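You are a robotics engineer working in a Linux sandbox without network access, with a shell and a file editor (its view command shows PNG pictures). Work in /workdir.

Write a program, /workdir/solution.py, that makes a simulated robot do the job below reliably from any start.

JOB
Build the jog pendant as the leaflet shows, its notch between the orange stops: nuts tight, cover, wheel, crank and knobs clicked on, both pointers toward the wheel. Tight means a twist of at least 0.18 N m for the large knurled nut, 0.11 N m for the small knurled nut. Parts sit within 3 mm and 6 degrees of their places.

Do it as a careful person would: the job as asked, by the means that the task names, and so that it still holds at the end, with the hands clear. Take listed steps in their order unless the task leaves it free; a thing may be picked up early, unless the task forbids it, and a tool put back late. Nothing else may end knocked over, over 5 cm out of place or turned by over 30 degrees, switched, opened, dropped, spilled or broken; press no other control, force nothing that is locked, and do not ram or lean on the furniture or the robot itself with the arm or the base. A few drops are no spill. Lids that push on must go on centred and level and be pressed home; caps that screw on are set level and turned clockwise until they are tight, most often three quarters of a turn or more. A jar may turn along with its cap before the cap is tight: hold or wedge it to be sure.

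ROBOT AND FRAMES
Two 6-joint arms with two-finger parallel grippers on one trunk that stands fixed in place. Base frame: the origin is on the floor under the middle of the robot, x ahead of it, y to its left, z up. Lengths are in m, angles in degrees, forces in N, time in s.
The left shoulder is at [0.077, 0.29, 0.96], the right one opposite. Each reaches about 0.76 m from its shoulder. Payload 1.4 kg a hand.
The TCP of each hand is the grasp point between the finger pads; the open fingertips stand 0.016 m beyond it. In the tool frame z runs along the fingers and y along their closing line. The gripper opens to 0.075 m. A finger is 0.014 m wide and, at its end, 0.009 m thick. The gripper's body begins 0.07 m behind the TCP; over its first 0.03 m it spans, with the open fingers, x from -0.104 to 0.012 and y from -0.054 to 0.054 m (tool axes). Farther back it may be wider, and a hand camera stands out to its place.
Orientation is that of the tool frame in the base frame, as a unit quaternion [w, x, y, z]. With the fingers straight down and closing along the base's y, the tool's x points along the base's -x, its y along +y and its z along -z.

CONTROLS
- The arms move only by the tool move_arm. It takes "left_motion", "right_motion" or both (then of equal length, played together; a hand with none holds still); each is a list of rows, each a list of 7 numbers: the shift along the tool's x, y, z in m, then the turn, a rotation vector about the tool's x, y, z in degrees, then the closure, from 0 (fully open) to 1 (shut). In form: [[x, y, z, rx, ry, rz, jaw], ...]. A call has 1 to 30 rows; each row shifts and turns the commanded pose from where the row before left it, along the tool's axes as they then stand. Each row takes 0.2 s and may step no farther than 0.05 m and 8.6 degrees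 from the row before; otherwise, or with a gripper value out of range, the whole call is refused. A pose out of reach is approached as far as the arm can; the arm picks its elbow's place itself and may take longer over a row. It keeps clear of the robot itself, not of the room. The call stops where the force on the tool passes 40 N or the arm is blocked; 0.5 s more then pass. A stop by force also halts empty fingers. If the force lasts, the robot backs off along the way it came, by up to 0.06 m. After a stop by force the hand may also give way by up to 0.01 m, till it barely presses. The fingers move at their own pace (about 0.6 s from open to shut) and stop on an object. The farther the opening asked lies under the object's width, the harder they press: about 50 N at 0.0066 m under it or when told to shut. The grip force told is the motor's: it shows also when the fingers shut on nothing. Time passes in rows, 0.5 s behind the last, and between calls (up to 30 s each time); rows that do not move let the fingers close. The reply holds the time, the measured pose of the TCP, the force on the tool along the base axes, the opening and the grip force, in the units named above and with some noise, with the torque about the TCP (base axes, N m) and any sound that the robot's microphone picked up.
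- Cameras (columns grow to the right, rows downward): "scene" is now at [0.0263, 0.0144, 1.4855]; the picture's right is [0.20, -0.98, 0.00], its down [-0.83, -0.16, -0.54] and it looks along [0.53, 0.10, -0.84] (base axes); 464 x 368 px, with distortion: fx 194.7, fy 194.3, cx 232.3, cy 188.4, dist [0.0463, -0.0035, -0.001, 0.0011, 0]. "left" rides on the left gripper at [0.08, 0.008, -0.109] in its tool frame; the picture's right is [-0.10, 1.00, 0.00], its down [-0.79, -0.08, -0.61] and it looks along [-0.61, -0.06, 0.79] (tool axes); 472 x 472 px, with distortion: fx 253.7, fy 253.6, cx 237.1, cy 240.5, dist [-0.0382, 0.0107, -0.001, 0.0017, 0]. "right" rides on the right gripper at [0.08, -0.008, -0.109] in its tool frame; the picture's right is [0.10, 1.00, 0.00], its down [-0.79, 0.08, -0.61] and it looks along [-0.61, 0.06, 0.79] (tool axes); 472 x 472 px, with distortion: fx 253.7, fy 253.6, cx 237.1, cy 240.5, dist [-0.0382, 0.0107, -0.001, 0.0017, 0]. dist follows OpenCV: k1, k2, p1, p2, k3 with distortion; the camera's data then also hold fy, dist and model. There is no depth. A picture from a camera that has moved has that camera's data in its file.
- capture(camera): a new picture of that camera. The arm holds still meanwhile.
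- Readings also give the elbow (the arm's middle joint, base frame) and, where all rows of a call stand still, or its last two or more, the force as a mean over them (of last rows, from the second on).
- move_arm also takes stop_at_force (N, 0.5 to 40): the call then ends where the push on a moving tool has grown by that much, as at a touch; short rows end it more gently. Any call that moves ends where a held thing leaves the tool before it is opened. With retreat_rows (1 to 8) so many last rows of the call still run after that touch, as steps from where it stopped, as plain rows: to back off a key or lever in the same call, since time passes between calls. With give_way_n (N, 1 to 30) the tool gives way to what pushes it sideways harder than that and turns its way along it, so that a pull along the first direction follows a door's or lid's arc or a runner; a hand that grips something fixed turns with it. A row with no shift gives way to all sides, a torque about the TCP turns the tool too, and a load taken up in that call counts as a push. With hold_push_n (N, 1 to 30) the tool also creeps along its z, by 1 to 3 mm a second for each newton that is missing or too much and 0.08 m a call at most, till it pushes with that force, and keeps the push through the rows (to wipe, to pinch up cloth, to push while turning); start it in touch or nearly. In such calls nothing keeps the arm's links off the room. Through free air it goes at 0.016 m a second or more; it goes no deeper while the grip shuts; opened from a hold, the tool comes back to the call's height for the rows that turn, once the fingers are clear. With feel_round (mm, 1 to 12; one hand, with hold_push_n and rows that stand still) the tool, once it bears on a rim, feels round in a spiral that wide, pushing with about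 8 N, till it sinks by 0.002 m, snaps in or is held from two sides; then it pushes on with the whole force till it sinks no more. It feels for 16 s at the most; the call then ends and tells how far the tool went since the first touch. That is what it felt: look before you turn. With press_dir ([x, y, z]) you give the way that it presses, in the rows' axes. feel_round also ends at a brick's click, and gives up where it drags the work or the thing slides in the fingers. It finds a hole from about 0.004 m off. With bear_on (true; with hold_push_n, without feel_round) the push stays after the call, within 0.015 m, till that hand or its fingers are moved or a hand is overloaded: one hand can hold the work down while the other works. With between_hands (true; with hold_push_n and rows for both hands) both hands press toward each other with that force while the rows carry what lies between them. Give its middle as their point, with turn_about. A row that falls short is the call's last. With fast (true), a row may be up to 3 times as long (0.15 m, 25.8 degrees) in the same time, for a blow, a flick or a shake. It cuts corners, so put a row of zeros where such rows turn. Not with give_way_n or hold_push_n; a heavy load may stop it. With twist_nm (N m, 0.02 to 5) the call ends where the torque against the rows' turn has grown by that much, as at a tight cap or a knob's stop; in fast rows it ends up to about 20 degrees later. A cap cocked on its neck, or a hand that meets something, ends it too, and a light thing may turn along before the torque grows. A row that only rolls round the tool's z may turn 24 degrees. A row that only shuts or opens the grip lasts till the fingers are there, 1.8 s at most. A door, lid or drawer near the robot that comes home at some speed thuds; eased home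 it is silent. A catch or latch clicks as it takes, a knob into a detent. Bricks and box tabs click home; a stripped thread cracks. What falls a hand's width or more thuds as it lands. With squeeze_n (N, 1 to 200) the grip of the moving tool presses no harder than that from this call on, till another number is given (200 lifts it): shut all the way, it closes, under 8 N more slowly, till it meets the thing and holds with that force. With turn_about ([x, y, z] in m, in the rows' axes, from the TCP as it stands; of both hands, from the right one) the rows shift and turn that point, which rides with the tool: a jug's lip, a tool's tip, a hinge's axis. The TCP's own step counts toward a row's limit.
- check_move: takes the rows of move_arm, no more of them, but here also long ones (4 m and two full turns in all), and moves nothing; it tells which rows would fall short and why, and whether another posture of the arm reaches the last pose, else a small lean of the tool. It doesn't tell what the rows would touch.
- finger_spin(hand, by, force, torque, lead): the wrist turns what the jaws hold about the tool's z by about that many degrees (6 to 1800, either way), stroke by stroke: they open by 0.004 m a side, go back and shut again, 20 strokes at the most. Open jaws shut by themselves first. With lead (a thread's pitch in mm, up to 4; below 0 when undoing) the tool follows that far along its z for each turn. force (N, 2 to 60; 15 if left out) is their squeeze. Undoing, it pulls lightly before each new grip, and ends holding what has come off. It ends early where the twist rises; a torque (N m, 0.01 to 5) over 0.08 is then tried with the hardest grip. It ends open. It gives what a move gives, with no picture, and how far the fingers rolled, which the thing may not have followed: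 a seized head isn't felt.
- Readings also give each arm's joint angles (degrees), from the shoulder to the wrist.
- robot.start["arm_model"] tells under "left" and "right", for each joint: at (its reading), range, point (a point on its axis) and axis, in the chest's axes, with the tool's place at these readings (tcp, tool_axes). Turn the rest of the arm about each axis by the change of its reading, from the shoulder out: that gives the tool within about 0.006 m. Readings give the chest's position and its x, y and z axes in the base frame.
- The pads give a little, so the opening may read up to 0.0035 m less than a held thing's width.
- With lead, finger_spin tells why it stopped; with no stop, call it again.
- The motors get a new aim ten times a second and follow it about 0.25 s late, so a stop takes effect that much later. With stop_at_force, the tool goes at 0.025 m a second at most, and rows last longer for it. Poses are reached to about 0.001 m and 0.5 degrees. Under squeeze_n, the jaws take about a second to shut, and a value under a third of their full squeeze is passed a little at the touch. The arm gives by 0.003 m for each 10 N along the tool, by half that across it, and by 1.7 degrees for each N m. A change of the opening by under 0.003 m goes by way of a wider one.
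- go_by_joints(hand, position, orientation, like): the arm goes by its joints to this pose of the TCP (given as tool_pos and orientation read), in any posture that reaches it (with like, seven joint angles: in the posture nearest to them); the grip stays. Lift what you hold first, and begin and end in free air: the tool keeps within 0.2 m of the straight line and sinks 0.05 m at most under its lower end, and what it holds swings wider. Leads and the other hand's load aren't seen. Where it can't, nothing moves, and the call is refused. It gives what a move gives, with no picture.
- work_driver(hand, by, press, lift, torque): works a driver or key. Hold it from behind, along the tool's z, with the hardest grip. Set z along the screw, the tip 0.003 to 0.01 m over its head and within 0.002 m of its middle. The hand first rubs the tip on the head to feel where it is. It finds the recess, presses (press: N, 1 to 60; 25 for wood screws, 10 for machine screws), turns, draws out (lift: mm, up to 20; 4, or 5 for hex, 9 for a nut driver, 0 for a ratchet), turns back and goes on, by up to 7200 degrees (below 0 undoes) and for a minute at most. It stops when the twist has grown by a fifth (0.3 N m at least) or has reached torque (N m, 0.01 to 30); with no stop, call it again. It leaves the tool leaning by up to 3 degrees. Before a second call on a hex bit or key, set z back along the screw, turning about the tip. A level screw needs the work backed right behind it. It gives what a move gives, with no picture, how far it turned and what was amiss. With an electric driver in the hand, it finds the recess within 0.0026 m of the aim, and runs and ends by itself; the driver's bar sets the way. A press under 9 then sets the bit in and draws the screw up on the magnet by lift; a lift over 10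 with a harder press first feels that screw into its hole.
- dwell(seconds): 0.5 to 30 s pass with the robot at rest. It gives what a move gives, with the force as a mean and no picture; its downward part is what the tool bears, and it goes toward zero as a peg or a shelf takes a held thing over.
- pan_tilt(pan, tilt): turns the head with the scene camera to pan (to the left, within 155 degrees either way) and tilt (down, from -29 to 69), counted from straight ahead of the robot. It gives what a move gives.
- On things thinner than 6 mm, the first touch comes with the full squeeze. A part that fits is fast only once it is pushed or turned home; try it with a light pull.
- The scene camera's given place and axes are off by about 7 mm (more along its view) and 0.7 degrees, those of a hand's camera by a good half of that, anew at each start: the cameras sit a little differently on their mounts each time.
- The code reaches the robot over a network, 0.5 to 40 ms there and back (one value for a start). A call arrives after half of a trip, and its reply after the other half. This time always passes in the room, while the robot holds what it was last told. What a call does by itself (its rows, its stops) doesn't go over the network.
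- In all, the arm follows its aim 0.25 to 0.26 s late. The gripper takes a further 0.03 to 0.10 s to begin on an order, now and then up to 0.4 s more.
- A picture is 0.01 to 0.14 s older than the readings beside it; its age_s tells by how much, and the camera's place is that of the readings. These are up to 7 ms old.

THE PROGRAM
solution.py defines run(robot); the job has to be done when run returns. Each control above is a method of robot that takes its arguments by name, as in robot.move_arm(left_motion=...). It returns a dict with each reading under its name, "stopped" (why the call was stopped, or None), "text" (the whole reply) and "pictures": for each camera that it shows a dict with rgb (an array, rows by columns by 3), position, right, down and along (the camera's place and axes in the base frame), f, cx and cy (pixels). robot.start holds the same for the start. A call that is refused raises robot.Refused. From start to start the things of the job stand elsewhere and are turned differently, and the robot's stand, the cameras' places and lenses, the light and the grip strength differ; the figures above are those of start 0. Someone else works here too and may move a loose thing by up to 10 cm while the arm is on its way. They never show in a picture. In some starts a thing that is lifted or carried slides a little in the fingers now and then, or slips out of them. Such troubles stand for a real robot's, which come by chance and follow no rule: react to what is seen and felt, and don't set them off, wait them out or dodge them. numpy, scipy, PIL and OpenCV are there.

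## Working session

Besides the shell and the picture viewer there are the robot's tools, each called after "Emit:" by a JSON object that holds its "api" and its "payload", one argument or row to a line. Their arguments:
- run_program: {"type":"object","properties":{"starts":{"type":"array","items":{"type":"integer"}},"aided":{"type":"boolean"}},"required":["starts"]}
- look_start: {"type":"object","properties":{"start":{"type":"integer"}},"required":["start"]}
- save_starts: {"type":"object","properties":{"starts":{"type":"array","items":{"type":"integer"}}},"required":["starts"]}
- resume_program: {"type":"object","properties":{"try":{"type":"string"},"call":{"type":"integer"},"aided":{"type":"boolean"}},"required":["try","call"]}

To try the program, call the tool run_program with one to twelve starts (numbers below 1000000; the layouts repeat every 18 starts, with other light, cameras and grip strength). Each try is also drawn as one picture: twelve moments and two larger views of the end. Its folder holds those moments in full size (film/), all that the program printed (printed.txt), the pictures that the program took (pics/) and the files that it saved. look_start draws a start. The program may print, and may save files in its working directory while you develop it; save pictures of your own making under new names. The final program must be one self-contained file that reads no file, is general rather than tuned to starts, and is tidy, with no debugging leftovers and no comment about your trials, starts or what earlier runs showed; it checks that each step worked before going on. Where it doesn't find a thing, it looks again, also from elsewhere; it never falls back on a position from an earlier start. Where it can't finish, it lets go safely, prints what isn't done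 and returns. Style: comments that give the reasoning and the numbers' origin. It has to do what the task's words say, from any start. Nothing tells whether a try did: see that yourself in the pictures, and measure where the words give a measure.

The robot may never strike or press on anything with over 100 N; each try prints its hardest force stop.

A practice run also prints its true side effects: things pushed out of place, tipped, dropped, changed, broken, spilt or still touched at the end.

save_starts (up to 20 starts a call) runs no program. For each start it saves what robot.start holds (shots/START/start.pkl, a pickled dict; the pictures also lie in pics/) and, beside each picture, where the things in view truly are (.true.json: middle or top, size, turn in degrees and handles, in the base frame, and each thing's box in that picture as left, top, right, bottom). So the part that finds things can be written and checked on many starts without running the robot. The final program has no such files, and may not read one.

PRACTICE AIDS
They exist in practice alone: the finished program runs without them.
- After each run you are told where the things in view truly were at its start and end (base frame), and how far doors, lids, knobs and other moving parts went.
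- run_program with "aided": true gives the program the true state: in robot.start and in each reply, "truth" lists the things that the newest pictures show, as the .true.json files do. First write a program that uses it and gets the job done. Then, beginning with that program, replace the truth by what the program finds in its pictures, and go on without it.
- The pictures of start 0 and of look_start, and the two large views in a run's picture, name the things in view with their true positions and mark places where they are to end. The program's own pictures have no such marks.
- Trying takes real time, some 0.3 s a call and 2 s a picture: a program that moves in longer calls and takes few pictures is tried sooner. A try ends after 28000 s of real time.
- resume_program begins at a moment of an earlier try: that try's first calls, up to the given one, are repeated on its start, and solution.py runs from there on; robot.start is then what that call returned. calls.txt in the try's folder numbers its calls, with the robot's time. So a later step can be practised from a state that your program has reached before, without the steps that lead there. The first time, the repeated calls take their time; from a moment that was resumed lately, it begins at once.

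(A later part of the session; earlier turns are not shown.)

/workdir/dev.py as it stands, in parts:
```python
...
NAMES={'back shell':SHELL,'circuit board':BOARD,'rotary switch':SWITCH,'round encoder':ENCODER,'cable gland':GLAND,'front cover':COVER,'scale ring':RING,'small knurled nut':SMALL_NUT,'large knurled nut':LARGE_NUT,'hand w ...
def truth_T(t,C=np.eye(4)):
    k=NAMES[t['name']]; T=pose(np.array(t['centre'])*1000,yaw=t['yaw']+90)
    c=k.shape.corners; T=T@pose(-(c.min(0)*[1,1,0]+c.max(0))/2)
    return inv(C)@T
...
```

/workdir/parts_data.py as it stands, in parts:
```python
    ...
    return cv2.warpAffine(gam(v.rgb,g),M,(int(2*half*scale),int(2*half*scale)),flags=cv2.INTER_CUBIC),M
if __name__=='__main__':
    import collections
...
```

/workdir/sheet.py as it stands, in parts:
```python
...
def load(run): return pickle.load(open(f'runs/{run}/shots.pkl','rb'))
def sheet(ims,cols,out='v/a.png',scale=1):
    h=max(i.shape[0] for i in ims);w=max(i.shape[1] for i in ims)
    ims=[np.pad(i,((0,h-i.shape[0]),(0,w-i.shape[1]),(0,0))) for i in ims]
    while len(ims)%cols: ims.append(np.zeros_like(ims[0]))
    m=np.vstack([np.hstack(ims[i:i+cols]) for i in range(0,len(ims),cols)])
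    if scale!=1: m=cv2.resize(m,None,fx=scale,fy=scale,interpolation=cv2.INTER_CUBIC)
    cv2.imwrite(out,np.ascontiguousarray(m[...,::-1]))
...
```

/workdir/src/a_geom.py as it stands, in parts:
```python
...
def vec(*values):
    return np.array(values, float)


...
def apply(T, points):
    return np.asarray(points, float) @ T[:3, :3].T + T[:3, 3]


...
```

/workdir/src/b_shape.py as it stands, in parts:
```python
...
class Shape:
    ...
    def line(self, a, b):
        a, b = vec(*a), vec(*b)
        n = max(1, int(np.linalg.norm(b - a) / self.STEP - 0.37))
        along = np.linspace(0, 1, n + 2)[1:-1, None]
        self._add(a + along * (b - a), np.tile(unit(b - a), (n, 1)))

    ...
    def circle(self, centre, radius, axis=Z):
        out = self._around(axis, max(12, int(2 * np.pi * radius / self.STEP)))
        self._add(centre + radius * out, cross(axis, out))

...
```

```bash
cd /workdir && cat src/d_view.py src/df_find.py
```

```text
# ---------------------------------------------------------------------------
# Pictures, and fitting shapes to their edges.
# ---------------------------------------------------------------------------

# Ranges of log brightness, greenness and warmth against the mat's, which takes out light and colour cast.
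COLOURS = {
    "mat": ((-0.7, 0.4), (-0.035, 0.05), (-0.08, 0.08)),
    "black": ((-9, -0.65), (-0.2, -0.05), (-0.2, 0.15)),
    "slate": ((-0.75, -0.25), (-0.16, -0.07), (-0.06, 0.03)),
    "grey": ((-0.7, 0.0), (-0.16, -0.07), (-0.06, 0.03)),
    "metal": ((-0.75, 9), (-0.18, -0.07), (-0.1, 0.16)),
    "pale": ((0.05, 9), (-0.18, -0.05), (-0.4, 0.2)),
    "green": ((-9, -0.2), (0.12, 9), (-0.6, 0.1)),
    "navy": ((-9, -0.35), (-0.2, 0.05), (-9, -0.35)),
    "blue": ((-0.45, 0.4), (-0.2, 0.1), (-9, -0.45)),
    "brass": ((-1.2, 9), (-0.06, 0.2), (0.25, 1.1)),
    "orange": ((-1.2, 0.4), (-0.35, 0.05), (0.9, 9)),
    "red": ((-9, 0.2), (-9, -0.22), (0.3, 9)),
}
COLOUR_SOFTNESS = (0.2, 0.03, 0.08)


def distinctness(slope, level):
    """Relative contrast, saturating, so that faint edges on black count and glints do not dominate."""
    contrast = np.maximum(slope - 1.2, 0) / (level + 25)     # 1.2 grey levels a pixel is grain
    return contrast / (contrast + 0.08)


def sample(image, uv):
    return cv2.remap(image, np.float32(uv), None, cv2.INTER_LINEAR, borderMode=cv2.BORDER_REPLICATE)


class View:
    """A hand camera's picture, with the best known pose of the camera and of the gripper before it."""

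    def __init__(self, picture, cam, gripper):
        self.f = vec(picture["f"], picture.get("fy", picture["f"]))
        self.centre = vec(picture["cx"], picture["cy"])
        self.dist = vec(*picture.get("dist", [0] * 5))
        self.image = cv2.GaussianBlur(picture["rgb"].astype(np.float32), (0, 0), 0.6)
        self.size = vec(*self.image.shape[1::-1])
        self.cam = cam
        self.gripper = gripper      # (shape, pose in the camera's frame), the two fingers first
        self.colours = {}

    @property
    def eye(self):
        return self.cam[:3, 3]

    def pixels(self, points):
        p = (points - self.eye) @ self.cam[:3, :3]
        depth = np.maximum(p[..., 2], 1.0)
        x, y = p[..., 0] / depth, p[..., 1] / depth
        r2 = np.minimum(x * x + y * y, 4.0)
        k1, k2, p1, p2, k3 = self.dist
        gain = 1 + r2 * (k1 + r2 * (k2 + r2 * k3))
        return self.centre + self.f * np.stack([x * gain + 2 * p1 * x * y + p2 * (r2 + 2 * x * x),
                                                y * gain + 2 * p2 * x * y + p1 * (r2 + 2 * y * y)], -1)

    def clear(self):
        """1 where the gripper leaves the view free."""
        clear = np.ones(self.image.shape[:2], np.float32)
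        for shape, T in self.gripper:
            for corners in shape.hulls:
                outline = cv2.convexHull(self.pixels(apply(self.cam @ T, corners)).astype(np.int32))
                cv2.fillConvexPoly(clear, outline, 0)
        return cv2.erode(clear, np.ones((7, 7)))

    def tone(self):
        """Each pixel's log brightness, greenness and warmth, less the mat's."""
        r, g, b = np.moveaxis(np.log(self.image + 4), -1, 0)
        tone = np.stack([np.log(self.image.mean(axis=-1) + 1), g - (r + b) / 2, r - b], -1)
        # The fingers are a known grey, which tells roughly how the mat must look; then the mat tells it itself.
        backs = [apply(self.cam @ T, [(5.8, side * (0.5 - z / 6), z) for z in range(-45, -10, 3)])
                 for side, (_, T) in zip((-1, 1), self.gripper)]
        mat = np.median(sample(tone, self.pixels(np.array(backs))).reshape(-1, 3), axis=0) + (1.1, 0.08, -0.04)
        pixels = tone[::3, ::3][self.clear[::3, ::3] > 0]
        for window in ((0.7, 0.045, 0.09), (0.5, 0.03, 0.04)):
            near = (np.abs(pixels - mat) < window).all(axis=1)
            if near.sum() > 300:
                mat = np.median(pixels[near], axis=0)
        return tone - np.float32(mat)

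    def colour(self, name):
        """How well each pixel fits the named colour (0 to 1)."""
        if name not in self.colours:
            low, high = np.float32(COLOURS[name]).T
            outside = np.maximum(np.maximum(low - self.tone, self.tone - high), 0) / np.float32(COLOUR_SOFTNESS)
            self.colours[name] = np.clip(1 - outside, 0, 1).prod(axis=-1)
        return self.colours[name]

    def edge_maps(self):
        """For each of eight directions, how distinct an edge runs within about a pixel."""
        gx, gy = (cv2.Sobel(self.image, cv2.CV_32F, *d) / 8 for d in ((1, 0), (0, 1)))
        xx, xy, yy = (gx * gx).sum(2), (gx * gy).sum(2), (gy * gy).sum(2)
        strength = distinctness(np.sqrt(xx + yy), self.image.mean(axis=2))
        maps = []
        for angle in np.arange(8) * np.pi / 8:
            c, s = float(np.cos(angle)), float(np.sin(angle))
            aligned = (c * c * xx + 2 * c * s * xy + s * s * yy) / (xx + yy + 1e-6)
            maps.append(cv2.blur(strength * np.square(np.square(aligned)), (3, 3)))
        return np.array(maps)

    def sees(self, points, bodies=(), own=(), gripper=True):
        """Which points are in the picture and hidden by neither gripper, bodies nor their own shapes."""
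        uv = self.pixels(points)
        seen = ((uv > 3) & (uv < self.size - 4)).all(axis=1)
        if not seen.any():
            return seen
        # The gripper is grown a little, since an edge next to its outline is blurred into that.
        screens = [(s, T, -0.08) for s, T in own] + [(s, T, -0.25) for s, T in bodies]
        if gripper and not sample(self.clear, uv[None, seen]).all():
            screens += [(s, self.cam @ T, 0.8) for s, T in self.gripper]
        for shape, T, grow in screens:
            seen[seen] = ~shape.hides((points[seen] - T[:3, 3]) @ T[:3, :3], (self.eye - T[:3, 3]) @ T[:3, :3], grow)
        return seen

    def edges(self, own, bodies=(), gripper=True):
        """The visible edge points of the (shape, pose) pairs in own, their pixels and normals."""
        points, tangents = [], []
        for shape, T in own:
            p, t = shape.edges_from((self.eye - T[:3, 3]) @ T[:3, :3])
            points.append(apply(T, p))
            tangents.append(t @ T[:3, :3].T)
        points, tangents = np.vstack(points), np.vstack(tangents)
        side_on = np.abs((tangents * unit(points - self.eye)).sum(axis=1)) < 0.98
        keep = side_on & self.sees(points, bodies, own, gripper)
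        points, tangents = points[keep], tangents[keep]
        uv = self.pixels(points)
        along = unit(self.pixels(points + 0.1 * tangents) - uv + 1e-12)
        return points, uv, along[:, ::-1] * (-1, 1)

    def steps(self, uv, normals, reach):
        """Where the picture has a step along each normal, and how distinct it is (0 to 1)."""
        offsets = np.arange(-reach - 1, reach + 1.01, 0.5)
        across = uv[:, None] + offsets[None, :, None] * normals[:, None]
        left, middle, right = (sample(self.image, across + k * (normals[:, ::-1] * (1, -1))[:, None])
                               for k in (-1.2, 0, 1.2))
        profile = (left + middle + right) / 3
        slope = np.linalg.norm(profile[:, 2:] - profile[:, :-2], axis=2)
        a, b, c = slope[:, :-2], slope[:, 1:-1], slope[:, 2:]
        peak = (b >= a) & (b > c)
        at = offsets[2:-2] + 0.25 * peak * (a - c) / np.minimum(a - 2 * b + c, -1e-6)
        askew = np.linalg.norm(right - left, axis=2)[:, 2:-2] / 2.4 / (b + 1e-6)     # the step runs another way
        return at, peak * distinctness(b, profile[:, 2:-2].mean(axis=2)) / (1 + (askew / 0.5) ** 4)


def spread(*sd, axes=None):
    """The information matrix of a pose with these standard deviations along and about the axes."""
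    R = np.kron(np.eye(2), np.eye(3) if axes is None else axes[:3, :3])
    return R @ np.diag(1 / np.square(sd)) @ R.T


class Fit:
    """A fitted pose T, the share of its edges that were found, and the pictures' information on it."""

    def __init__(self, T, support=0.0, count=0, information=np.zeros((6, 6))):
        self.T, self.support, self.count, self.information = T, support, count, information
        self.quality = 0.0


SLACK = 2.0     # pixels by which two pictures may disagree, since the arm's pose is only known to a millimetre or two


def fit_edges(views, members, T, prior, bodies=(), reach=4.0, mean=None, gripper=True):
    """Move the rigid group of (shape, pose in the group) from T until its edges lie on the pictures'.

    Each edge point is drawn to the steps near it, within a range that shrinks from reach to a pixel.
    The prior (an information matrix) ties the pose to mean, which is T unless given. The pose is that
    in the first view; the others may shift by their slack.
    """
    mean, slips = T if mean is None else mean, np.zeros((len(views), 2))
    for search in [reach / 2 ** k for k in range(4) if reach / 2 ** k > 3] + [3.0]:
        tracks = []
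        for k, view in enumerate(views):
            points, uv, normals = view.edges([(s, T @ M) for s, M in members], bodies, gripper)
            if len(points) >= 6:
                pull = np.column_stack([((view.pixels(points + 0.01 * e) - uv) * normals).sum(1) / 0.01
                                        for e in (X, Y, Z)])
                tracks.append((k, apply(inv(T), points), uv + slips[k], normals, pull,
                               *view.steps(uv + slips[k], normals, search)))
        if not tracks:
            return Fit(T)
        for sigma in np.geomspace(search / 2, max(0.7, search / 4), 5):
            H, g, found, slip_steps = np.zeros((6, 6)), np.zeros(6), [], []
            for k, local, uv, normals, pull, at, strength in tracks:
                points = apply(T, local)
                off = at - ((views[k].pixels(points) + slips[k] - uv) * normals).sum(1)[:, None]
                share = strength * np.exp(-0.5 * (off / sigma) ** 2)
                total = share.sum(1)
                found.append(total / (total + 0.25))
                # Neighbouring points err together, so each counts for 2 px rather than its own 0.4.
                J = np.c_[pull, np.radians(cross(points - T[:3, 3], pull)), normals]
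                A, b = (J.T * found[-1]) @ J, J.T @ (found[-1] * (share * off).sum(1) / (total + 1e-9))
                stiffness = 1 / SLACK ** 2 if k else 1e6
                give = np.linalg.inv(A[6:, 6:] + stiffness * np.eye(2))
                slip_steps.append((k, give @ (b[6:] - stiffness * slips[k]), give @ A[6:, :6]))
                H += A[:6, :6] - A[:6, 6:] @ slip_steps[-1][2]
                g += b[:6] - A[:6, 6:] @ slip_steps[-1][1]
            step = np.linalg.solve(H + prior, g - prior @ gap(T, mean))
            T = nudged(T, step)
            for k, own, coupled in slip_steps:
                slips[k] += own - coupled @ step
    found = np.concatenate(found)
    fit = Fit(T, found.sum() / (len(found) + 4), len(found), H)
    fit.slip = np.square(slips / SLACK).sum()
    return fit


# ---------------------------------------------------------------------------
# Finding things by colour and outline.
# ---------------------------------------------------------------------------

def slide(layers, which, uv, shifts):
    """The mean of layers[which] at the pixels uv, for each of the pixel shifts."""
    at = np.round(uv[:, None] + shifts).astype(int)
    return layers[which[:, None], at[..., 1].clip(0, layers.shape[1] - 1),
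                  at[..., 0].clip(0, layers.shape[2] - 1)].mean(axis=0)


def colour_scores(view, own, bodies=(), shifts=np.zeros((1, 2))):
    """How well the paints of the (shape, pose) pairs agree with the picture: each group has to."""
    groups = [(colour, apply(T, spots)) for shape, T in own for colour, spots in shape.paints]
    if not groups:
        return np.ones(len(shifts))
    spots, logs = np.vstack([spots for _, spots in groups]), []
    uv, seen = view.pixels(spots), view.sees(spots, bodies, own)
    group = np.repeat(np.arange(len(groups)), [len(spots) for _, spots in groups])
    for k in np.unique(group[seen]):
        mine = uv[seen & (group == k)]
        logs.append(np.log(0.1 + 0.9 * slide(view.colour(groups[k][0])[None], np.zeros(len(mine), int), mine, shifts)))
    return np.exp(np.mean(logs, axis=0)) if logs else np.full(len(shifts), 0.6)


def best_matches(views, members, poses, reach, bodies=(), gripper=True, axes=np.eye(3)):
    """The poses, each slid along the first two axes by up to reach mm to where it matches best; best first."""
    pixel = np.linalg.norm(poses[0][:3, 3] - views[0].eye) / views[0].f[0]
    count = int(np.clip(reach / pixel / 1.3, 2, 20))
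    moves = np.mgrid[-count:count + 1, -count:count + 1].reshape(2, -1).T * reach / count @ axes[:3, :2].T
    matches = []
    for T in poses:
        own, total = [(s, T @ M) for s, M in members], np.zeros(len(moves))
        for view in views:
            points, uv, normals = view.edges(own, bodies, gripper)
            if len(uv) >= 10:
                every, middle = len(uv) // 130 + 1, points.mean(axis=0)
                directions = np.round(np.arctan2(normals[:, 1], normals[:, 0]) / (np.pi / 8)).astype(int) % 8
                shifts = view.pixels(middle + moves) - view.pixels(middle)
                scores = slide(view.edge_maps, directions[::every], uv[::every], shifts)
                scores = scores * np.sqrt(colour_scores(view, own, bodies, shifts)) * len(uv) / (len(uv) + 4)
                if view is not views[0]:
                    scores = cv2.dilate(scores.reshape(2 * count + 1, -1), np.ones((3, 3))).ravel()
                total += scores
        matches.append((total.max(), shifted(T, moves[total.argmax()])))
    return [T for _, T in sorted(matches, key=lambda m: -m[0])]


def locate(views, shape, poses, prior, reach, bodies=(), tries=3, mean=None):
    """The best fit of a shape that lies near one of the poses, with its quality (0 to about 0.7)."""
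    best = Fit(poses[0])
    for T in best_matches(views, [(shape, pose())], poses, reach, bodies)[:tries]:
        fit = fit_edges(views, [(shape, pose())], T, prior, bodies, mean=mean)
        if fit.count:
            colours = np.mean([colour_scores(view, [(shape, fit.T)], bodies)[0] for view in views])
            fit.quality = fit.support * np.sqrt(colours) - 0.01 * fit.slip
        if fit.quality > best.quality:
            best = fit
    return best


class Plan:
    """The colours of several views, laid out as seen from above on level planes."""

    CELL = 2.5

    def __init__(self, views, low, high):
        self.views, self.layers = views, {}
        self.grid = np.stack(np.meshgrid(*[np.arange(a, b, self.CELL) for a, b in zip(low, high)], indexing="ij"), -1)
        self.region = np.ones(self.grid.shape[:2], bool)      # where proposals are made

    def mat_region(self):
        """The cells of the mat that shows round the origin, with the things on it filled in."""
        def disc(radius):
            return cv2.getStructuringElement(cv2.MORPH_ELLIPSE, (2 * int(radius / self.CELL) + 1,) * 2)
        mat = cv2.morphologyEx(np.uint8(self.layer("mat", 0) > 0.6), cv2.MORPH_OPEN, disc(5))
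        mat = cv2.morphologyEx(np.pad(mat, 30), cv2.MORPH_CLOSE, disc(60))[30:-30, 30:-30]
        outline = max(cv2.findContours(mat.copy(), cv2.RETR_EXTERNAL, cv2.CHAIN_APPROX_SIMPLE)[0], key=cv2.contourArea)
        return cv2.drawContours(np.zeros_like(mat), [outline], 0, 1, -1) > 0

    def layer(self, colour, z):
        z = 3 * round(z / 3)
        if z not in self.layers:
            points = np.dstack([self.grid, np.full(self.grid.shape[:2], z)])
            self.layers[z] = []
            for view in self.views:
                uv, ray = np.float32(view.pixels(points)), points - view.eye
                weight = cv2.remap(view.clear, uv, None, cv2.INTER_NEAREST) * (ray @ view.cam[:3, 2] > 20)
                # Near views from straight above count most: less is hidden in them.
                weight *= (ray[..., 2] / np.square(ray).sum(axis=2) * 300) ** 4
                self.layers[z].append((view, uv, weight))
        if (colour, z) not in self.layers:
            total = sum(w * cv2.remap(v.colour(colour), uv, None, cv2.INTER_LINEAR) for v, uv, w in self.layers[z])
            self.layers[colour, z] = np.float32((total + 2e-4) / (sum(w for _, _, w in self.layers[z]) + 1e-3))
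        return self.layers[colour, z]

    def mean_over(self, colour, spots):
        """For each cell, the mean match of the colour at the spots, counted from that cell."""
        total = np.zeros(self.grid.shape[:2], np.float32)
        for x, y, z in spots:
            move = np.float32([[1, 0, -round(y / self.CELL)], [0, 1, -round(x / self.CELL)]])
            total += cv2.warpAffine(self.layer(colour, z), move, total.shape[::-1], flags=cv2.INTER_NEAREST)
        return total / len(spots)

    def proposals(self, kind, count):
        """Up to count poses where the colours suggest such a thing in one of its stances."""
        best, which, poses = np.zeros(self.grid.shape[:2]), np.zeros(self.grid.shape[:2], int), []
        for stance in kind.stances:
            turn = kind.turn if tilt_of(stance) < 1 else 360 if tilt_of(stance) < 179 else kind.turn
            for yaw in np.arange(0, max(turn, 1), 7.5 if kind.radius > 50 else 22.5):
                T = pose(yaw=yaw) @ stance
                groups = [self.mean_over(colour, apply(T, spots)) for colour, spots in kind.shape.paints]
                colour, spots = kind.shape.paints[0]
                halo = halo_of(apply(T, kind.shape.corners), apply(T, spots)[:, 2].mean())
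                score = np.prod(np.array(groups) + 0.05, axis=0) ** (1 / len(groups))
                score *= 1 - 0.8 * self.mean_over(colour, halo)
                which[score > best] = len(poses)
                best = np.maximum(best, score)
                poses.append(T)
        found, best = [], best * self.region
        top = best.max()
        while len(found) < count and best.max() > max(0.25, 0.5 * top):
            cell = np.unravel_index(best.argmax(), best.shape)
            found.append(shifted(poses[which[cell]], np.r_[self.grid[cell], 0]))
            best[np.linalg.norm(self.grid - self.grid[cell], axis=2) < min(kind.radius, 25) + 3] = 0
        return found


def halo_of(corners, z, count=20):
    """Points at height z that run 5 mm outside the outline of the corners as seen from above."""
    outline = corners[ConvexHull(corners[:, :2]).vertices, :2]
    outline = np.vstack([outline, outline[:1]])
    run = np.r_[0, np.cumsum(np.linalg.norm(np.diff(outline, axis=0), axis=1))]
    at = (np.arange(count) + 0.5) / count * run[-1]
    here, ahead = (np.column_stack([np.interp(at + d, run, c) for c in outline.T]) for d in (0, 0.1))
    return np.c_[here + 5 * unit(ahead - here)[:, ::-1] * (1, -1), np.full(count, z)]


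class Thing:
    """A thing on the bench: its pose, how uncertain that is, and where it is in the job."""

    def __init__(self, kind, T, covariance=None, quality=0.0):
        self.kind, self.T, self.quality = kind, T, quality
        self.covariance = np.linalg.inv(FLAT) if covariance is None else covariance
        self.fixed = False      # part of the assembly

    @property
    def body(self):
        return self.kind.shape, self.T

    @property
    def middle(self):
        return apply(self.T, self.kind.middle)

    @property
    def corners(self):
        return apply(self.T, self.kind.shape.corners)

    def clashes(self, other):
        """Whether the two would have to be inside each other."""
        for a, b in ((self, other), (other, self)):
            points = np.vstack([a.middle] + [apply(a.T, spots) for _, spots in a.kind.shape.paints])
            planes = b.kind.envelope
            depth = -(apply(inv(b.T), points) @ planes[:, :3].T + planes[:, 3]).max(axis=1)
            if depth[0] > 0.5 or (depth > -1).mean() > 0.4:
                return True
        return False


FLAT = spread(5, 5, 1.2, 0.4, 0.4, 6)       # a thing that stands on the mat
PROPPED = spread(5, 5, 5, 8, 8, 6)          # a thing that lies on another


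def on_mat(kind, T):
    return shifted(T, -Z * apply(T, kind.shape.corners)[:, 2].min())


def turned(kind, T, axis_angle):
    """T turned about the thing's middle."""
    middle = apply(T, kind.middle)
    return pose(middle, rot(axis_angle)) @ shifted(T, -middle)


def examine(views, kind, guess, bodies=(), reach=12.0):
    """The Thing of this kind that the views show near the guess: on the mat, or else propped up."""
    if kind.turn == 0 and tilt_of(guess) < 45:
        yaws = [0]
    elif kind.radius > 50:
        yaws = [flip + d for flip in range(0, kind.turn, 180) for d in (-4, 0, 4)]
    else:
        yaws = np.arange(0, kind.turn or 360, 15)
    prior = FLAT
    fit = locate(views, kind.shape, [on_mat(kind, turned(kind, guess, Z * yaw)) for yaw in yaws], prior, reach, bodies)
    if kind.may_lean and fit.quality > 0.15:
        base = fit.T if fit.quality > 0.3 else guess
        poses = [shifted(on_mat(kind, base), Z * z) for z in (8, 14)]
        poses += [on_mat(kind, turned(kind, base, rot(Z * way) @ X * tilt))
                  for tilt in (10, 20, 30) for way in range(0, 360, 45 if tilt < 15 else 30)]
        propped = locate(views, kind.shape, poses, PROPPED, reach, bodies, tries=5)
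        if propped.quality > fit.quality + 0.015 and apply(propped.T, kind.shape.corners)[:, 2].min() > -5:
            fit, prior = propped, PROPPED
    thing = Thing(kind, fit.T, np.linalg.inv(prior + fit.information / 4), fit.quality)
    # A real thing has some mat round it, unlike its drawing on the leaflet or a patch of a larger thing.
    halo, shows = halo_of(thing.corners, 0), []
    for view in views:
        seen = view.sees(halo, bodies, [thing.body])
        shows += list(sample(view.colour("mat"), view.pixels(halo)[None])[0, seen])
    thing.quality *= min(1.0, 0.6 + (np.sum(shows) + 1) / (len(shows) + 2))
    return thing


def best_views(views, kind, T, bodies, count):
    """The views that show most of the thing, nearest first."""
    spots = apply(T, np.vstack([spots for _, spots in kind.shape.paints] + [kind.shape.points[::7]]))
    worth = [v.sees(spots, bodies).mean() ** 3 / np.linalg.norm(v.eye - T[:3, 3]) for v in views]
    return [views[k] for k in np.argsort(worth)[::-1][:count] if worth[k] > max(0.1 / 400, max(worth) / 3)]


def identify(plan, wanted, known):
    """The things of the wanted kinds (a kind is listed once for each) that the plan's views show."""
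    found, wanted, candidates = [], list(wanted), []

    def judge(kind, T):
        bodies = [thing.body for thing in known + found]
        views = best_views(plan.views, kind, T, bodies, 2)
        return examine(views, kind, T, bodies) if views else Thing(kind, T)

    for kind in dict.fromkeys(wanted):
        for T in plan.proposals(kind, wanted.count(kind) + 3):
            if not any(map(Thing(kind, T).clashes, known)):
                candidates.append(judge(kind, T))
    identify.candidates = list(candidates)
    while candidates:
        thing = max(candidates, key=lambda thing: thing.quality)
        candidates.remove(thing)
        if thing.quality > 0.36 and thing.kind in wanted and not any(map(thing.clashes, known + found)):
            wanted.remove(thing.kind)
            found.append(thing)
    return found
```

```bash
cd /workdir && cat src/e_arm.py src/z_dev.py rec.py dev.py t_survey.py t_find.py
```

```text
# ---------------------------------------------------------------------------
# The arms.
# ---------------------------------------------------------------------------

DOWN = np.diag([-1.0, 1.0, -1.0])     # fingers straight down, closing along the base's y
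FULL_OPENING, TIP = 75.0, 16.0        # from the gripper's data: its span, and the tips beyond the TCP


def hand_pose(p, yaw=0.0, lean=0.0):
    """A tool pose with the fingers down, turned by yaw, their tips leaning away from the camera."""
    return pose(p, rot(Z * yaw) @ rot(-Y * lean) @ DOWN)


def finger_shape(side):
    """One finger (inner face at y = 0) in the tool's frame, with the edges of its outline."""
    def mirrored(*points):
        return [(x, side * y, z) for x, y, z in points]
    s = Shape()
    inner = mirrored((5.4, 0.1, 16), (-5.4, 0.1, 16), (-16.95, 0, 3), (-42.3, 1.7, -25))
    outer = mirrored((5.4, 0.1, 16), (5.4, 2.85, 16), (5.7, 7.55, -11.3), (5.85, 21.5, -45))
    for chain in (inner, outer):
        for a, b in zip(chain, chain[1:]):
            s.line(a, b)
    s.solid(inner[:3] + outer[1:3] + mirrored((-5.4, 2.85, 16), (5.7, 0, -11.3), (-30, 0.5, -11.3), (-30, 7.5, -11.3)))
    s.solid(mirrored(*[(x, y, z) for z, back, thick in ((-11.3, -30, 7.55), (-70, -83, 32))
                       for x in (5.9, back) for y in (0.5, thick)]))
    return s


FINGERS = {side: finger_shape(side) for side in (-1, 1)}
PALM = Shape()
PALM.box(-104, 13, -75, 75, -140, -58, edges=False)


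def fingers_at(opening):
    return [(FINGERS[side], pose(Y * side * opening / 2)) for side in FINGERS]


class Arm:
    """One arm, commanded in true poses.

    The readings are off by several degrees, which is modelled as an offset for each joint and a shift
    of the arm's foot. Both are fitted to pictures in which the cradle gives the camera's true pose.
    """

    JOINTS = [0, 1, 3, 4, 5, 6]       # the third of the seven readings is a dummy

    def __init__(self, link, side):
        self.link, self.side = link, side
        model, chest = link.state["arm_model"][side], 1000 * vec(*link.state["chest position"])
        self.zero, self.range = (np.array(model[k], float)[self.JOINTS] for k in ("at", "range"))
        self.pivots = 1000 * np.array(model["point"])[self.JOINTS] + chest
        self.axes = unit(np.array(model["axis"], float)[self.JOINTS])
        self.home = pose(1000 * vec(*model["tcp"]) + chest,
                         Rotation.from_matrix(np.array(model["tool_axes"]).T).as_matrix())
        self.errors = np.zeros(9)     # six joint offsets and the foot's shift
        self.sightings = []
        self.mount = inv(self.told()) @ View(link.state["pictures"][side]).told
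        self.span = FULL_OPENING      # the opening last asked for

    def read(self, name):
        return self.link.state[f"{self.side}_{name}"]

    def joints(self):
        return np.array(self.read("joint angles"), float)[self.JOINTS]

    def opening(self):
        return 1000 * self.read("opening")

    def told(self):
        w, x, y, z = self.read("orientation")
        return pose(1000 * vec(*self.read("tool_pos")), Rotation.from_quat([x, y, z, w]).as_matrix())

    def chain(self, q):
        """The tool's pose at these joint angles, and its nudge for a degree of each joint."""
        T, axes, pivots = np.eye(4), [], []
        for axis, pivot, angle in zip(self.axes, self.pivots, q - self.zero):
            axes.append(T[:3, :3] @ axis)
            pivots.append(apply(T, pivot))
            R = rot(axis * angle)
            T = T @ pose(pivot - R @ pivot, R)
        T = T @ self.home
        return T, np.vstack([np.radians(cross(axes, T[:3, 3] - pivots)).T, np.transpose(axes)])

    def true_pose(self, q):
        return shifted(self.chain(q + self.errors[:6])[0], self.errors[6:])

    def tool(self):
        return self.true_pose(self.joints())

    def solve(self, T, margin=3.0):
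        """The joint readings that put the tool truly at T, or None where that is out of reach."""
        low, high = self.range[:, 0] + margin, self.range[:, 1] - margin
        low[2] += 8      # a nearly straight elbow sags and answers badly
        out = T[:3, 3] - self.pivots[0]
        q = vec(self.axes[0, 2] * np.degrees(np.arctan2(out[1], out[0])), 45, 70, 50, 90, 0)
        goal, weights = shifted(T, -self.errors[6:]), vec(1, 1, 1, 5, 5, 5)
        for _ in range(40):
            now, J = self.chain(q + self.errors[:6])
            miss, J = gap(goal, now) * weights, J * weights[:, None]
            if np.linalg.norm(miss) < 0.02:
                q[5] = wrap(q[5])
                return q if low[5] <= q[5] <= high[5] else None
            step = np.linalg.solve(J.T @ J + 0.01 * np.eye(6), J.T @ miss)
            q = q + step * min(1.0, 30 / np.abs(step).max())
            q[:5] = np.clip(q[:5], low[:5], high[:5])
        return None

    def learn(self, q, cam):
        """Refit the arm's errors with one more true camera pose."""
        self.sightings.append((q, cam))
        prior = np.diag(1 / vec(1.5, 1, 1, 4, 4, 5, 20, 10, 10) ** 2)
        for _ in range(3):
            H, g = prior.copy(), -prior @ self.errors
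            for angles, seen in self.sightings:
                T, J = self.chain(angles + self.errors[:6])
                scale = 1 / vec(1, 1, 1, 0.3, 0.3, 0.3)     # what play in the joints leaves over
                miss = gap(seen @ inv(self.mount), shifted(T, self.errors[6:])) * scale
                J = np.c_[J, np.eye(6, 3)] * scale[:, None]
                weight = 1 / (1 + miss @ miss / 20) if len(self.sightings) > 3 else 1.0
                H += weight * J.T @ J
                g += weight * J.T @ miss
            self.errors += np.linalg.solve(H, g)

    def look(self):
        view = View(self.link.picture(self.side), self.tool() @ self.mount)
        view.joints = self.joints()
        self.mask(view, self.opening())
        return view

    def mask(self, view, opening):
        view.gripper = [(s, inv(self.mount) @ T) for s, T in fingers_at(opening) + [(PALM, pose())]]

    def send(self, rows, **options):
        """Play the rows; returns why the arm stopped early, or None."""
        for k in range(0, len(rows), 30):
            stopped = self.link.call("move_arm", **{f"{self.side}_motion": rows[k:k + 30]}, **options)["stopped"]
            if stopped:
                return stopped
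        return None

    def row(self, step=None):
        step = pose() if step is None else step
        return [float(v) for v in (*step[:3, 3] / 1000, *rotvec(step[:3, :3]), 1 - self.span / FULL_OPENING)]

    def rows_to(self, poses, pace=35.0):
        """Rows along straight lines through the true poses, turning the way the joints allow."""
        rows, q = [], self.joints()
        for goal in poses:
            target = self.solve(goal, margin=1.0)
            if target is None:
                raise Trouble(f"the {self.side} arm cannot reach {np.round(goal[:3, 3])}")
            a, b = self.chain(q)[0], self.chain(target)[0]
            turns = [self.chain(q + t * (target - q))[0] for t in np.linspace(0, 1, 7)]
            turn = 6 * max(np.linalg.norm(gap(u, v)[3:]) for u, v in zip(turns, turns[1:]))
            count = int(max(np.linalg.norm(b[:3, 3] - a[:3, 3]) / pace, turn / 8.0)) + 1
            last = a
            for t in np.arange(1, count + 1) / count:
                now = pose(a[:3, 3] + t * (b[:3, 3] - a[:3, 3]), self.chain(q + t * (target - q))[0][:3, :3])
                rows.append(self.row(inv(last) @ now))
                last = now
            q = target
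        return rows

    def move(self, *poses, pace=35.0, **options):
        return self.send(self.rows_to(poses, pace), **options)

    def jaws(self, span, **options):
        self.span = float(np.clip(span, 0, FULL_OPENING))
        return self.send([self.row()], **options)


class Link:
    """The robot, with its newest readings."""

    def __init__(self, robot):
        self.robot, self.state = robot, dict(robot.start)

    def call(self, name, **arguments):
        reply = getattr(self.robot, name)(**arguments)
        self.state.update(reply)
        return reply

    def picture(self, camera):
        return self.robot.capture(camera=camera)["pictures"][camera]


class Trouble(Exception):
    """A step cannot be done the way it was tried."""


# ======================= DEV ONLY =======================
import pickle as _pickle, time as _time, traceback as _tb
class _Rec:
    def __init__(s,robot):
        s._r=robot; s.start=robot.start; s.Refused=robot.Refused; s.log=[('start',{},s._strip(robot.start))]; s.n=0; s.npic=0
    def _strip(s,r):
        r=dict(r)
        if 'pictures' in r: r['pictures']={c:{k:v for k,v in p.items() if k!='rgb'} for c,p in r['pictures'].items()}
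        return r
    def __getattr__(s,name):
        def f(**k):
            r=getattr(s._r,name)(**k); s.log.append((name,k,s._strip(r))); s.n+=1
            if name=='capture': s.npic+=1; r['pictures'][k['camera']]['index']=s.npic
            if 'time_s' in r: s.t=r['time_s']
            return r
        return f
    t=0
REC=None; MARKS=[]
def dev_run(robot,main):
    global REC
    REC=_Rec(robot); np.set_printoptions(precision=2,suppress=True,linewidth=200); t0=_time.time(); c0=_time.process_time()
    try: main(REC)
    except Exception: print(_tb.format_exc()[-1200:])
    _pickle.dump(dict(log=REC.log,marks=MARKS),open('rec.pkl','wb'))
    print('real %.0f cpu %.0f'%(_time.time()-t0,_time.process_time()-c0))
import pickle,glob,json,cv2,numpy as np
np.set_printoptions(precision=2,suppress=True,linewidth=200)
def load_rec(run):
    R=pickle.load(open(f'/workdir/runs/{run}/rec.pkl','rb'))
    files=sorted([f for f in glob.glob(f'/workdir/runs/{run}/pics/*.png') if not f.split('/')[-1].startswith('000_')],key=lambda f:int(f.split('/')[-1].split('_')[0]))
    caps=[l for l in R['log'] if l[0]=='capture']
    files=files[len(files)-len(caps):]
    def pic(i):
        l=caps[i-1]; p=dict(l[2]['pictures'][l[1]['camera']]); p['rgb']=cv2.imread(files[i-1])[...,::-1].copy(); p['index']=i; return p
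    R['pic']=pic; R['caps']=caps; R['files']=files
    return R
from rec import *
from sheet import sheet,gam
import glob as _g
for f in sorted(_g.glob('/workdir/src/[a-e]*_*.py')): exec(open(f).read())
NAMES={'back shell':SHELL,'circuit board':BOARD,'rotary switch':SWITCH,'round encoder':ENCODER,'cable gland':GLAND,'front cover':COVER,'scale ring':RING,'small knurled nut':SMALL_NUT,'large knurled nut':LARGE_NUT,'hand wheel':WHEEL,'selector knob':KNOB,'crank handle':CRANK,'board rest':REST,'ring peg':PEG,'crank block':BLOCK,'assembly cradle':CRADLE}
def truth_T(t,C=np.eye(4)):
    k=NAMES[t['name']]; T=pose(np.array(t['centre'])*1000,yaw=t['yaw']+90)
    c=k.shape.corners; T=T@pose(-(c.min(0)*[1,1,0]+c.max(0))/2)
    return inv(C)@T
def draw(v,items,scale=2,g=0.6,bodies=()):
    im=cv2.resize(gam(v.rgb,g),None,fx=scale,fy=scale,interpolation=cv2.INTER_CUBIC)
    for it in items:
        _,uv,_=v.edges([it[:2]],bodies)
        for u in uv: cv2.circle(im,tuple(np.round(((u+.5)*scale-.5)*8).astype(int)),5,it[2] if len(it)>2 else (255,0,255),-1,cv2.LINE_AA,3)
    return im[::-1,::-1]
def mkview(R,m,C):
    p=R['pic'](m[1]); v=View(p,inv(C)@m[2],[(s,inv(m[3])@T) for s,T in fingers_at(m[4])+[(PALM,pose())]]); v.rgb=p['rgb']; v.hand=m[5]; return v
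def truths(link,r):
    for t in r.get('truth',[]):
        if 'yaw' in t: TR[(t['name'],tuple(np.round(t['centre'],2)))]=t
TR={}
def main(robot):
    link=Link(robot); arms={h:Arm(link,h) for h in('left','right')}
    truths(link,robot.start)
    def pic(camera):
        r=robot.capture(camera=camera); truths(link,r); return r['pictures'][camera]
    link.picture=pic
    park=lambda h:hand_pose([230,300 if h=='left' else -340,950])
    for h,a in arms.items(): a.move(park(h))
    pic('scene'); MARKS.append(('scene',REC.npic))
    for h,a in arms.items():
        v=a.look(); MARKS.append(('park',REC.npic,v.cam,a.mount,a.opening(),h))
    pan,tilt=robot.start['head pan, tilt']
    cr=[t for t in TR.values() if t['name']=='assembly cradle']
    if cr: CR=vec(*cr[0]['centre'][:2],.74)*1000
    else:
        sv=View(robot.start['pictures']['scene']); p=sv.on_plane([sv.centre],740)[0]; print('no cradle',pan,tilt,p)
        im=sv.image; o=(im[...,0]>1.35*im[...,1])&(im[...,1]>1.2*im[...,2])
        best=None
        sv=View(link.picture('scene'))
        for x in(400,450):
            for y in(30,80,130,180):
                f=fit_edges([sv],[(CRADLE,pose())],pose((x,y,740)),spread(6,6,4,1,1,1),reach=4)
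                if best is None or f.support>best[0]: best=(f.support,vec(x,y,740))
        CR=best[1]
    C=pose(CR); print(CR); MARKS.append(('C',C))
    for h,a in arms.items():
        sg=1 if h=='left' else -1
        a.move(hand_pose(C[:3,3]+[-90,sg*100,150]))
        for op in(75,40):
            a.jaws(op); v=a.look(); tool=a.tool()
            T0=best_shift(v,fingers_at(a.opening()),[tool],14,gripper=False)
            f=fit_edges([v],fingers_at(a.opening()),pose(T0[:3,3],tool[:3,:3]),spread(4,4,4,.25,.25,.25),mean=tool,reach=8,gripper=False)
            a.mount=inv(f.T)@v.cam
        a.jaws(75)
        def sight(v,tag):
            T0=C
            if len(a.sightings)<2:
                e=v.cam[:3,3]; ax=unit(C[:3,3]-e)
                T0=best_shift(v,[(CRADLE,pose())],[pose(e-rot(ax*k)@e+ax*dd,rot(ax*k))@C for k in range(-9,10,3) for dd in(-8,0,8)],40)
            f=fit_edges([v],[(CRADLE,pose())],T0,spread(20,20,20,5,5,5),reach=10)
            cam=C@inv(f.T)@v.cam
            MARKS.append((tag,REC.npic,v.cam,a.mount,a.opening(),h,v.joints,cam,f.support,f.count,f.information))
            return cam,f
        for d,yaw,lean in [((-40,0,150),0,0),((30,0,110),0,0),((0,0,110),-sg*70,0),((0,0,120),sg*50,5),((70,0,100),0,0),((0,sg*90,150),-sg*30,0),((-20,-sg*30,90),-sg*20,20),((50,0,140),-sg*110,0)]:
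            for l in(lean,lean+15,lean+30):
                G=hand_pose(C[:3,3]+d,yaw if l==lean else -sg*45,l)
                if a.solve(G) is not None: break
            else: continue
            a.move(G); v=a.look(); cam,f=sight(v,'cal')
            if f.support>.45: a.learn(v.joints,cam)
        if h=='left':
            a.move(hand_pose(C[:3,3]+[20,0,70])); a.jaws(20)
            a.move(hand_pose(C[:3,3]+[20,0,45]))
            out=[]
            for k in range(2):
                if k==0: a.move(hand_pose(C[:3,3]+[20,0,20]),pace=3,stop_at_force=8)
                else: a.send([a.row()]*8,hold_push_n=8,bear_on=True)
                v=a.look(); cam,f=sight(v,'touch')
                out.append((apply(cam@inv(a.mount),[0,0,16])[2]-754,apply(a.tool(),[0,0,16])[2]-754,a.read('contact_force')[2]))
            print('touch',np.round(out,1).tolist(),a.mount[:3,3])
            a.move(hand_pose(C[:3,3]+[20,0,110])); a.jaws(75)
        def vantage(c,dist,yaws,leans,up=20):
            for lean in leans:
                for yaw in yaws:
                    R=hand_pose([0,0,0],yaw,lean)[:3,:3]
                    G=pose(c-dist*R@rot(-Y*(37-up))@Z-R@a.mount[:3,3],R)
                    if G[2,3]>CR[2]+85 and a.solve(G) is not None: return G
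        for x,y in((-60,100),(-60,270),(130,270),(130,100)):
            c=C[:3,3]+[x,sg*y,0]; nat=np.degrees(np.arctan2(*(c-a.pivots[0])[1::-1]))
            G=vantage(c,290,(nat*.5,nat),(0,10,20,30,40))
            if G is None: print('no vantage',h,x,y); continue
            a.move(G); v=a.look(); sight(v,'survey')
        for t in list(TR.values()):
            c=np.array(t['centre'])*1000
            if t['name'] not in('selector knob','crank handle','scale ring','large knurled nut','circuit board') or (h=='left')!=(c[1]>CR[1]-40 or t['name']=='circuit board'): continue
            nat=np.degrees(np.arctan2(*(c-a.pivots[0])[1::-1]))
            for az in(-35,35):
                G=vantage(c,205 if max(t['size'])>.05 else 190,(nat+az,nat+az/2),(0,10,20,30),up=14)
                if G is None: continue
                a.move(G); v=a.look(); MARKS.append(('part',t,REC.npic,v.cam,a.mount,a.opening(),h))
        now=a.tool(); a.move(park(h))
    MARKS.append(('truth',list(TR.values())))
def run(robot): dev_run(robot,main)
from dev import *
import time,sys
ims=[]
for run in sys.argv[1:]:
    R=load_rec(run); C=[m[1] for m in R['marks'] if m[0]=='C'][0]; TR=[m[1] for m in R['marks'] if m[0]=='truth'][0]
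    vs=[mkview(R,m,C) for m in R['marks'] if m[0]=='survey']
    t0=time.time(); plan=Plan(vs,(-200,-400),(290,460)); out=[]
    plan.region=plan.mat_region()
    cr=Thing(CRADLE,pose())
    F=identify(plan,[k for k in LOOSE_KINDS for _ in range(k.count)],[cr])
    used=[]
    for t in TR:
        k=NAMES.get(t['name'])
        if k is None or k is CRADLE: continue
        T=truth_T(t,C); c=[f for f in F if f.kind is k and np.linalg.norm(f.middle-(vec(*t['centre'])*1000-C[:3,3]))<16]
        if not c: out.append(f'MISS {k.name}{T[:2,3].round()}'); continue
        f=c[0]; used.append(f); dy=wrap(yaw_of(f.T)-yaw_of(T),k.turn) if k.turn else 0
        out.append(f"{k.name[-5:]} {f.quality:.2f}"+(f" YAW{dy:.0f}" if abs(dy)>6 else '')+(f" t{tilt_of(f.T):.0f}/{t['tilt']} z{f.middle[2]:.0f}/{t['centre'][2]*1000-740:.0f}" if t['tilt']>2 or tilt_of(f.T)>2 or t['foot_top_z'][0]>.742 else ''))
    print(run,round(time.time()-t0,1),'; '.join(out)); print('   FALSE',[(f.kind.name,f.middle.round(),round(f.quality,2)) for f in F if f not in used])
    print('   rejected',[(f.kind.name[-5:],float(round(f.quality,2))) for f in sorted(identify.candidates,key=lambda f:-f.quality) if f not in F and not any(u.kind is f.kind and np.linalg.norm(u.middle-f.middle)<10 for u in F)][:7])
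```

View /workdir/start0/pics/000_scene.png

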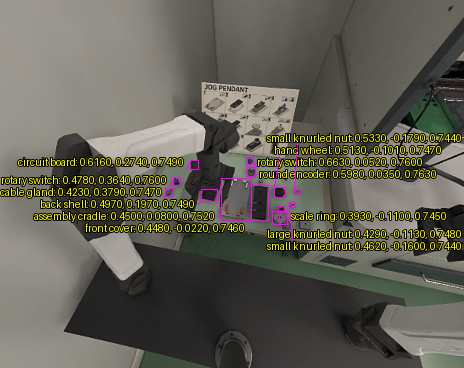

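```bash
cd /workdir && cat sheet.py && ls shots/0 shots/0/pics v | head -80 && python3 -c "
import json,glob
d=json.load(open(glob.glob('shots/0/pics/*scene*.true.json')[0]))
print(json.dumps(d[:2] if isinstance(d,list) else d)[:1500])"
```

```text
import pickle,sys,cv2,numpy as np
def load(run): return pickle.load(open(f'runs/{run}/shots.pkl','rb'))
def sheet(ims,cols,out='v/a.png',scale=1):
    h=max(i.shape[0] for i in ims);w=max(i.shape[1] for i in ims)
    ims=[np.pad(i,((0,h-i.shape[0]),(0,w-i.shape[1]),(0,0))) for i in ims]
    while len(ims)%cols: ims.append(np.zeros_like(ims[0]))
    m=np.vstack([np.hstack(ims[i:i+cols]) for i in range(0,len(ims),cols)])
    if scale!=1: m=cv2.resize(m,None,fx=scale,fy=scale,interpolation=cv2.INTER_CUBIC)
    cv2.imwrite(out,np.ascontiguousarray(m[...,::-1]))
def gam(im,g=0.6): return (255*(im/255.)**g).astype(np.uint8)
shots/0:
pics
start.pkl

shots/0/pics:
000_left.json
000_left.png
000_left.true.json
000_right.json
000_right.png
000_right.true.json
000_scene.json
000_scene.png
000_scene.true.json

v:
a.png
b.png
m0.png
m1.png
o1.txt
o2.txt
{"time_s": 0.0, "things": [{"name": "back shell", "centre": [0.497, 0.197, 0.749], "size": [0.058, 0.156, 0.018], "yaw": -94.0, "tilt": 0, "foot_top_z": [0.74, 0.758], "box": [201, 189, 217, 201]}, {"name": "circuit board", "centre": [0.616, 0.274, 0.749], "size": [0.049, 0.132, 0.018], "yaw": 23.0, "tilt": 0, "foot_top_z": [0.74, 0.757], "box": [190, 160, 198, 169]}, {"name": "round encoder", "centre": [0.598, 0.035, 0.763], "size": [0.036, 0.035, 0.046], "yaw": -24.0, "tilt": 0, "foot_top_z": [0.74, 0.786], "box": [247, 167, 255, 176]}, {"name": "rotary switch", "centre": [0.663, 0.052, 0.76], "size": [0.02, 0.02, 0.04], "yaw": -23.0, "tilt": 0, "foot_top_z": [0.74, 0.78], "box": [247, 157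, 253, 164]}, {"name": "rotary switch", "centre": [0.478, 0.364, 0.76], "size": [0.02, 0.02, 0.04], "yaw": -60.0, "tilt": 0, "foot_top_z": [0.74, 0.78], "box": [173, 177, 180, 185]}, {"name": "cable gland", "centre": [0.423, 0.379, 0.747], "size": [0.019, 0.036, 0.014], "yaw": 69.0, "tilt": 0, "foot_top_z": [0.74, 0.753], "box": [165, 188, 173, 196]}, {"name": "scale ring", "centre": [0.393, -0.11, 0.745], "size": [0.055, 0.055, 0.006], "yaw": -97.0, "tilt": 5, "foot_top_z": [0.739, 0.752], "box": [272, 211, 287, 224]}, {"name": "front cover", "centre": [0.448, -0.022, 0.746], "size": [0.058, 0.156, 0.013], "yaw": -87.0, "tilt": 0, "foot_top_z": [0.74, 0.753], "box": [251, 185, 268, 220]}, {"name": "large knurled nut", "centre": [0.429, -0.113, 0.748], "size": [0.027, 0.025, 0.008], "yaw":
```

```bash
cd /workdir && cat > layouts.py <<'EOF'
from dev import *
import json
def layout(s):
    th={}
    for f in glob.glob(f'/workdir/shots/{s}/pics/*.true.json'):
        for t in json.load(open(f))['things']:
            if t['name'] in NAMES and 'yaw' in t: th[(t['name'],tuple(np.round(t['centre'],2)))]=t
    return list(th.values())
if __name__=='__main__':
    ims=[]
    for s in range(18):
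        im=np.full((330,500,3),255,np.uint8)
        px=lambda p:np.stack([250-(p[...,1]-100)*.55,320-(p[...,0]-220)*.55],-1).astype(np.int32)
        for t in layout(s):
            k=NAMES[t['name']]; T=truth_T(t); c=apply(T,k.shape.corners)
            col=(255,0,0) if t['tilt']>2 else (0,0,255) if t['foot_top_z'][0]>.742 else (0,0,0)
            cv2.polylines(im,[cv2.convexHull(px(c))],True,col,1)
            cv2.putText(im,k.name.split()[-1][:2],tuple(px(T[:3,3])+(-6,3)),0,.3,(0,120,0))
            if k.turn==360: cv2.line(im,tuple(px(T[:3,3])),tuple(px(apply(T,X*k.radius))),(200,100,0))
        for y in(290,-290): cv2.circle(im,tuple(px(vec(60,y))),int(575*.55),(200,200,200))
        cv2.putText(im,str(s),(5,15),0,.5,(0,0,0)); cv2.rectangle(im,(0,0),(499,329),(0,0,0)); ims.append(im)
    sheet(ims[:9],3,'v/a.png'); sheet(ims[9:],3,'v/b.png')
EOF
python3 layouts.py
```

```text
(no output)
```

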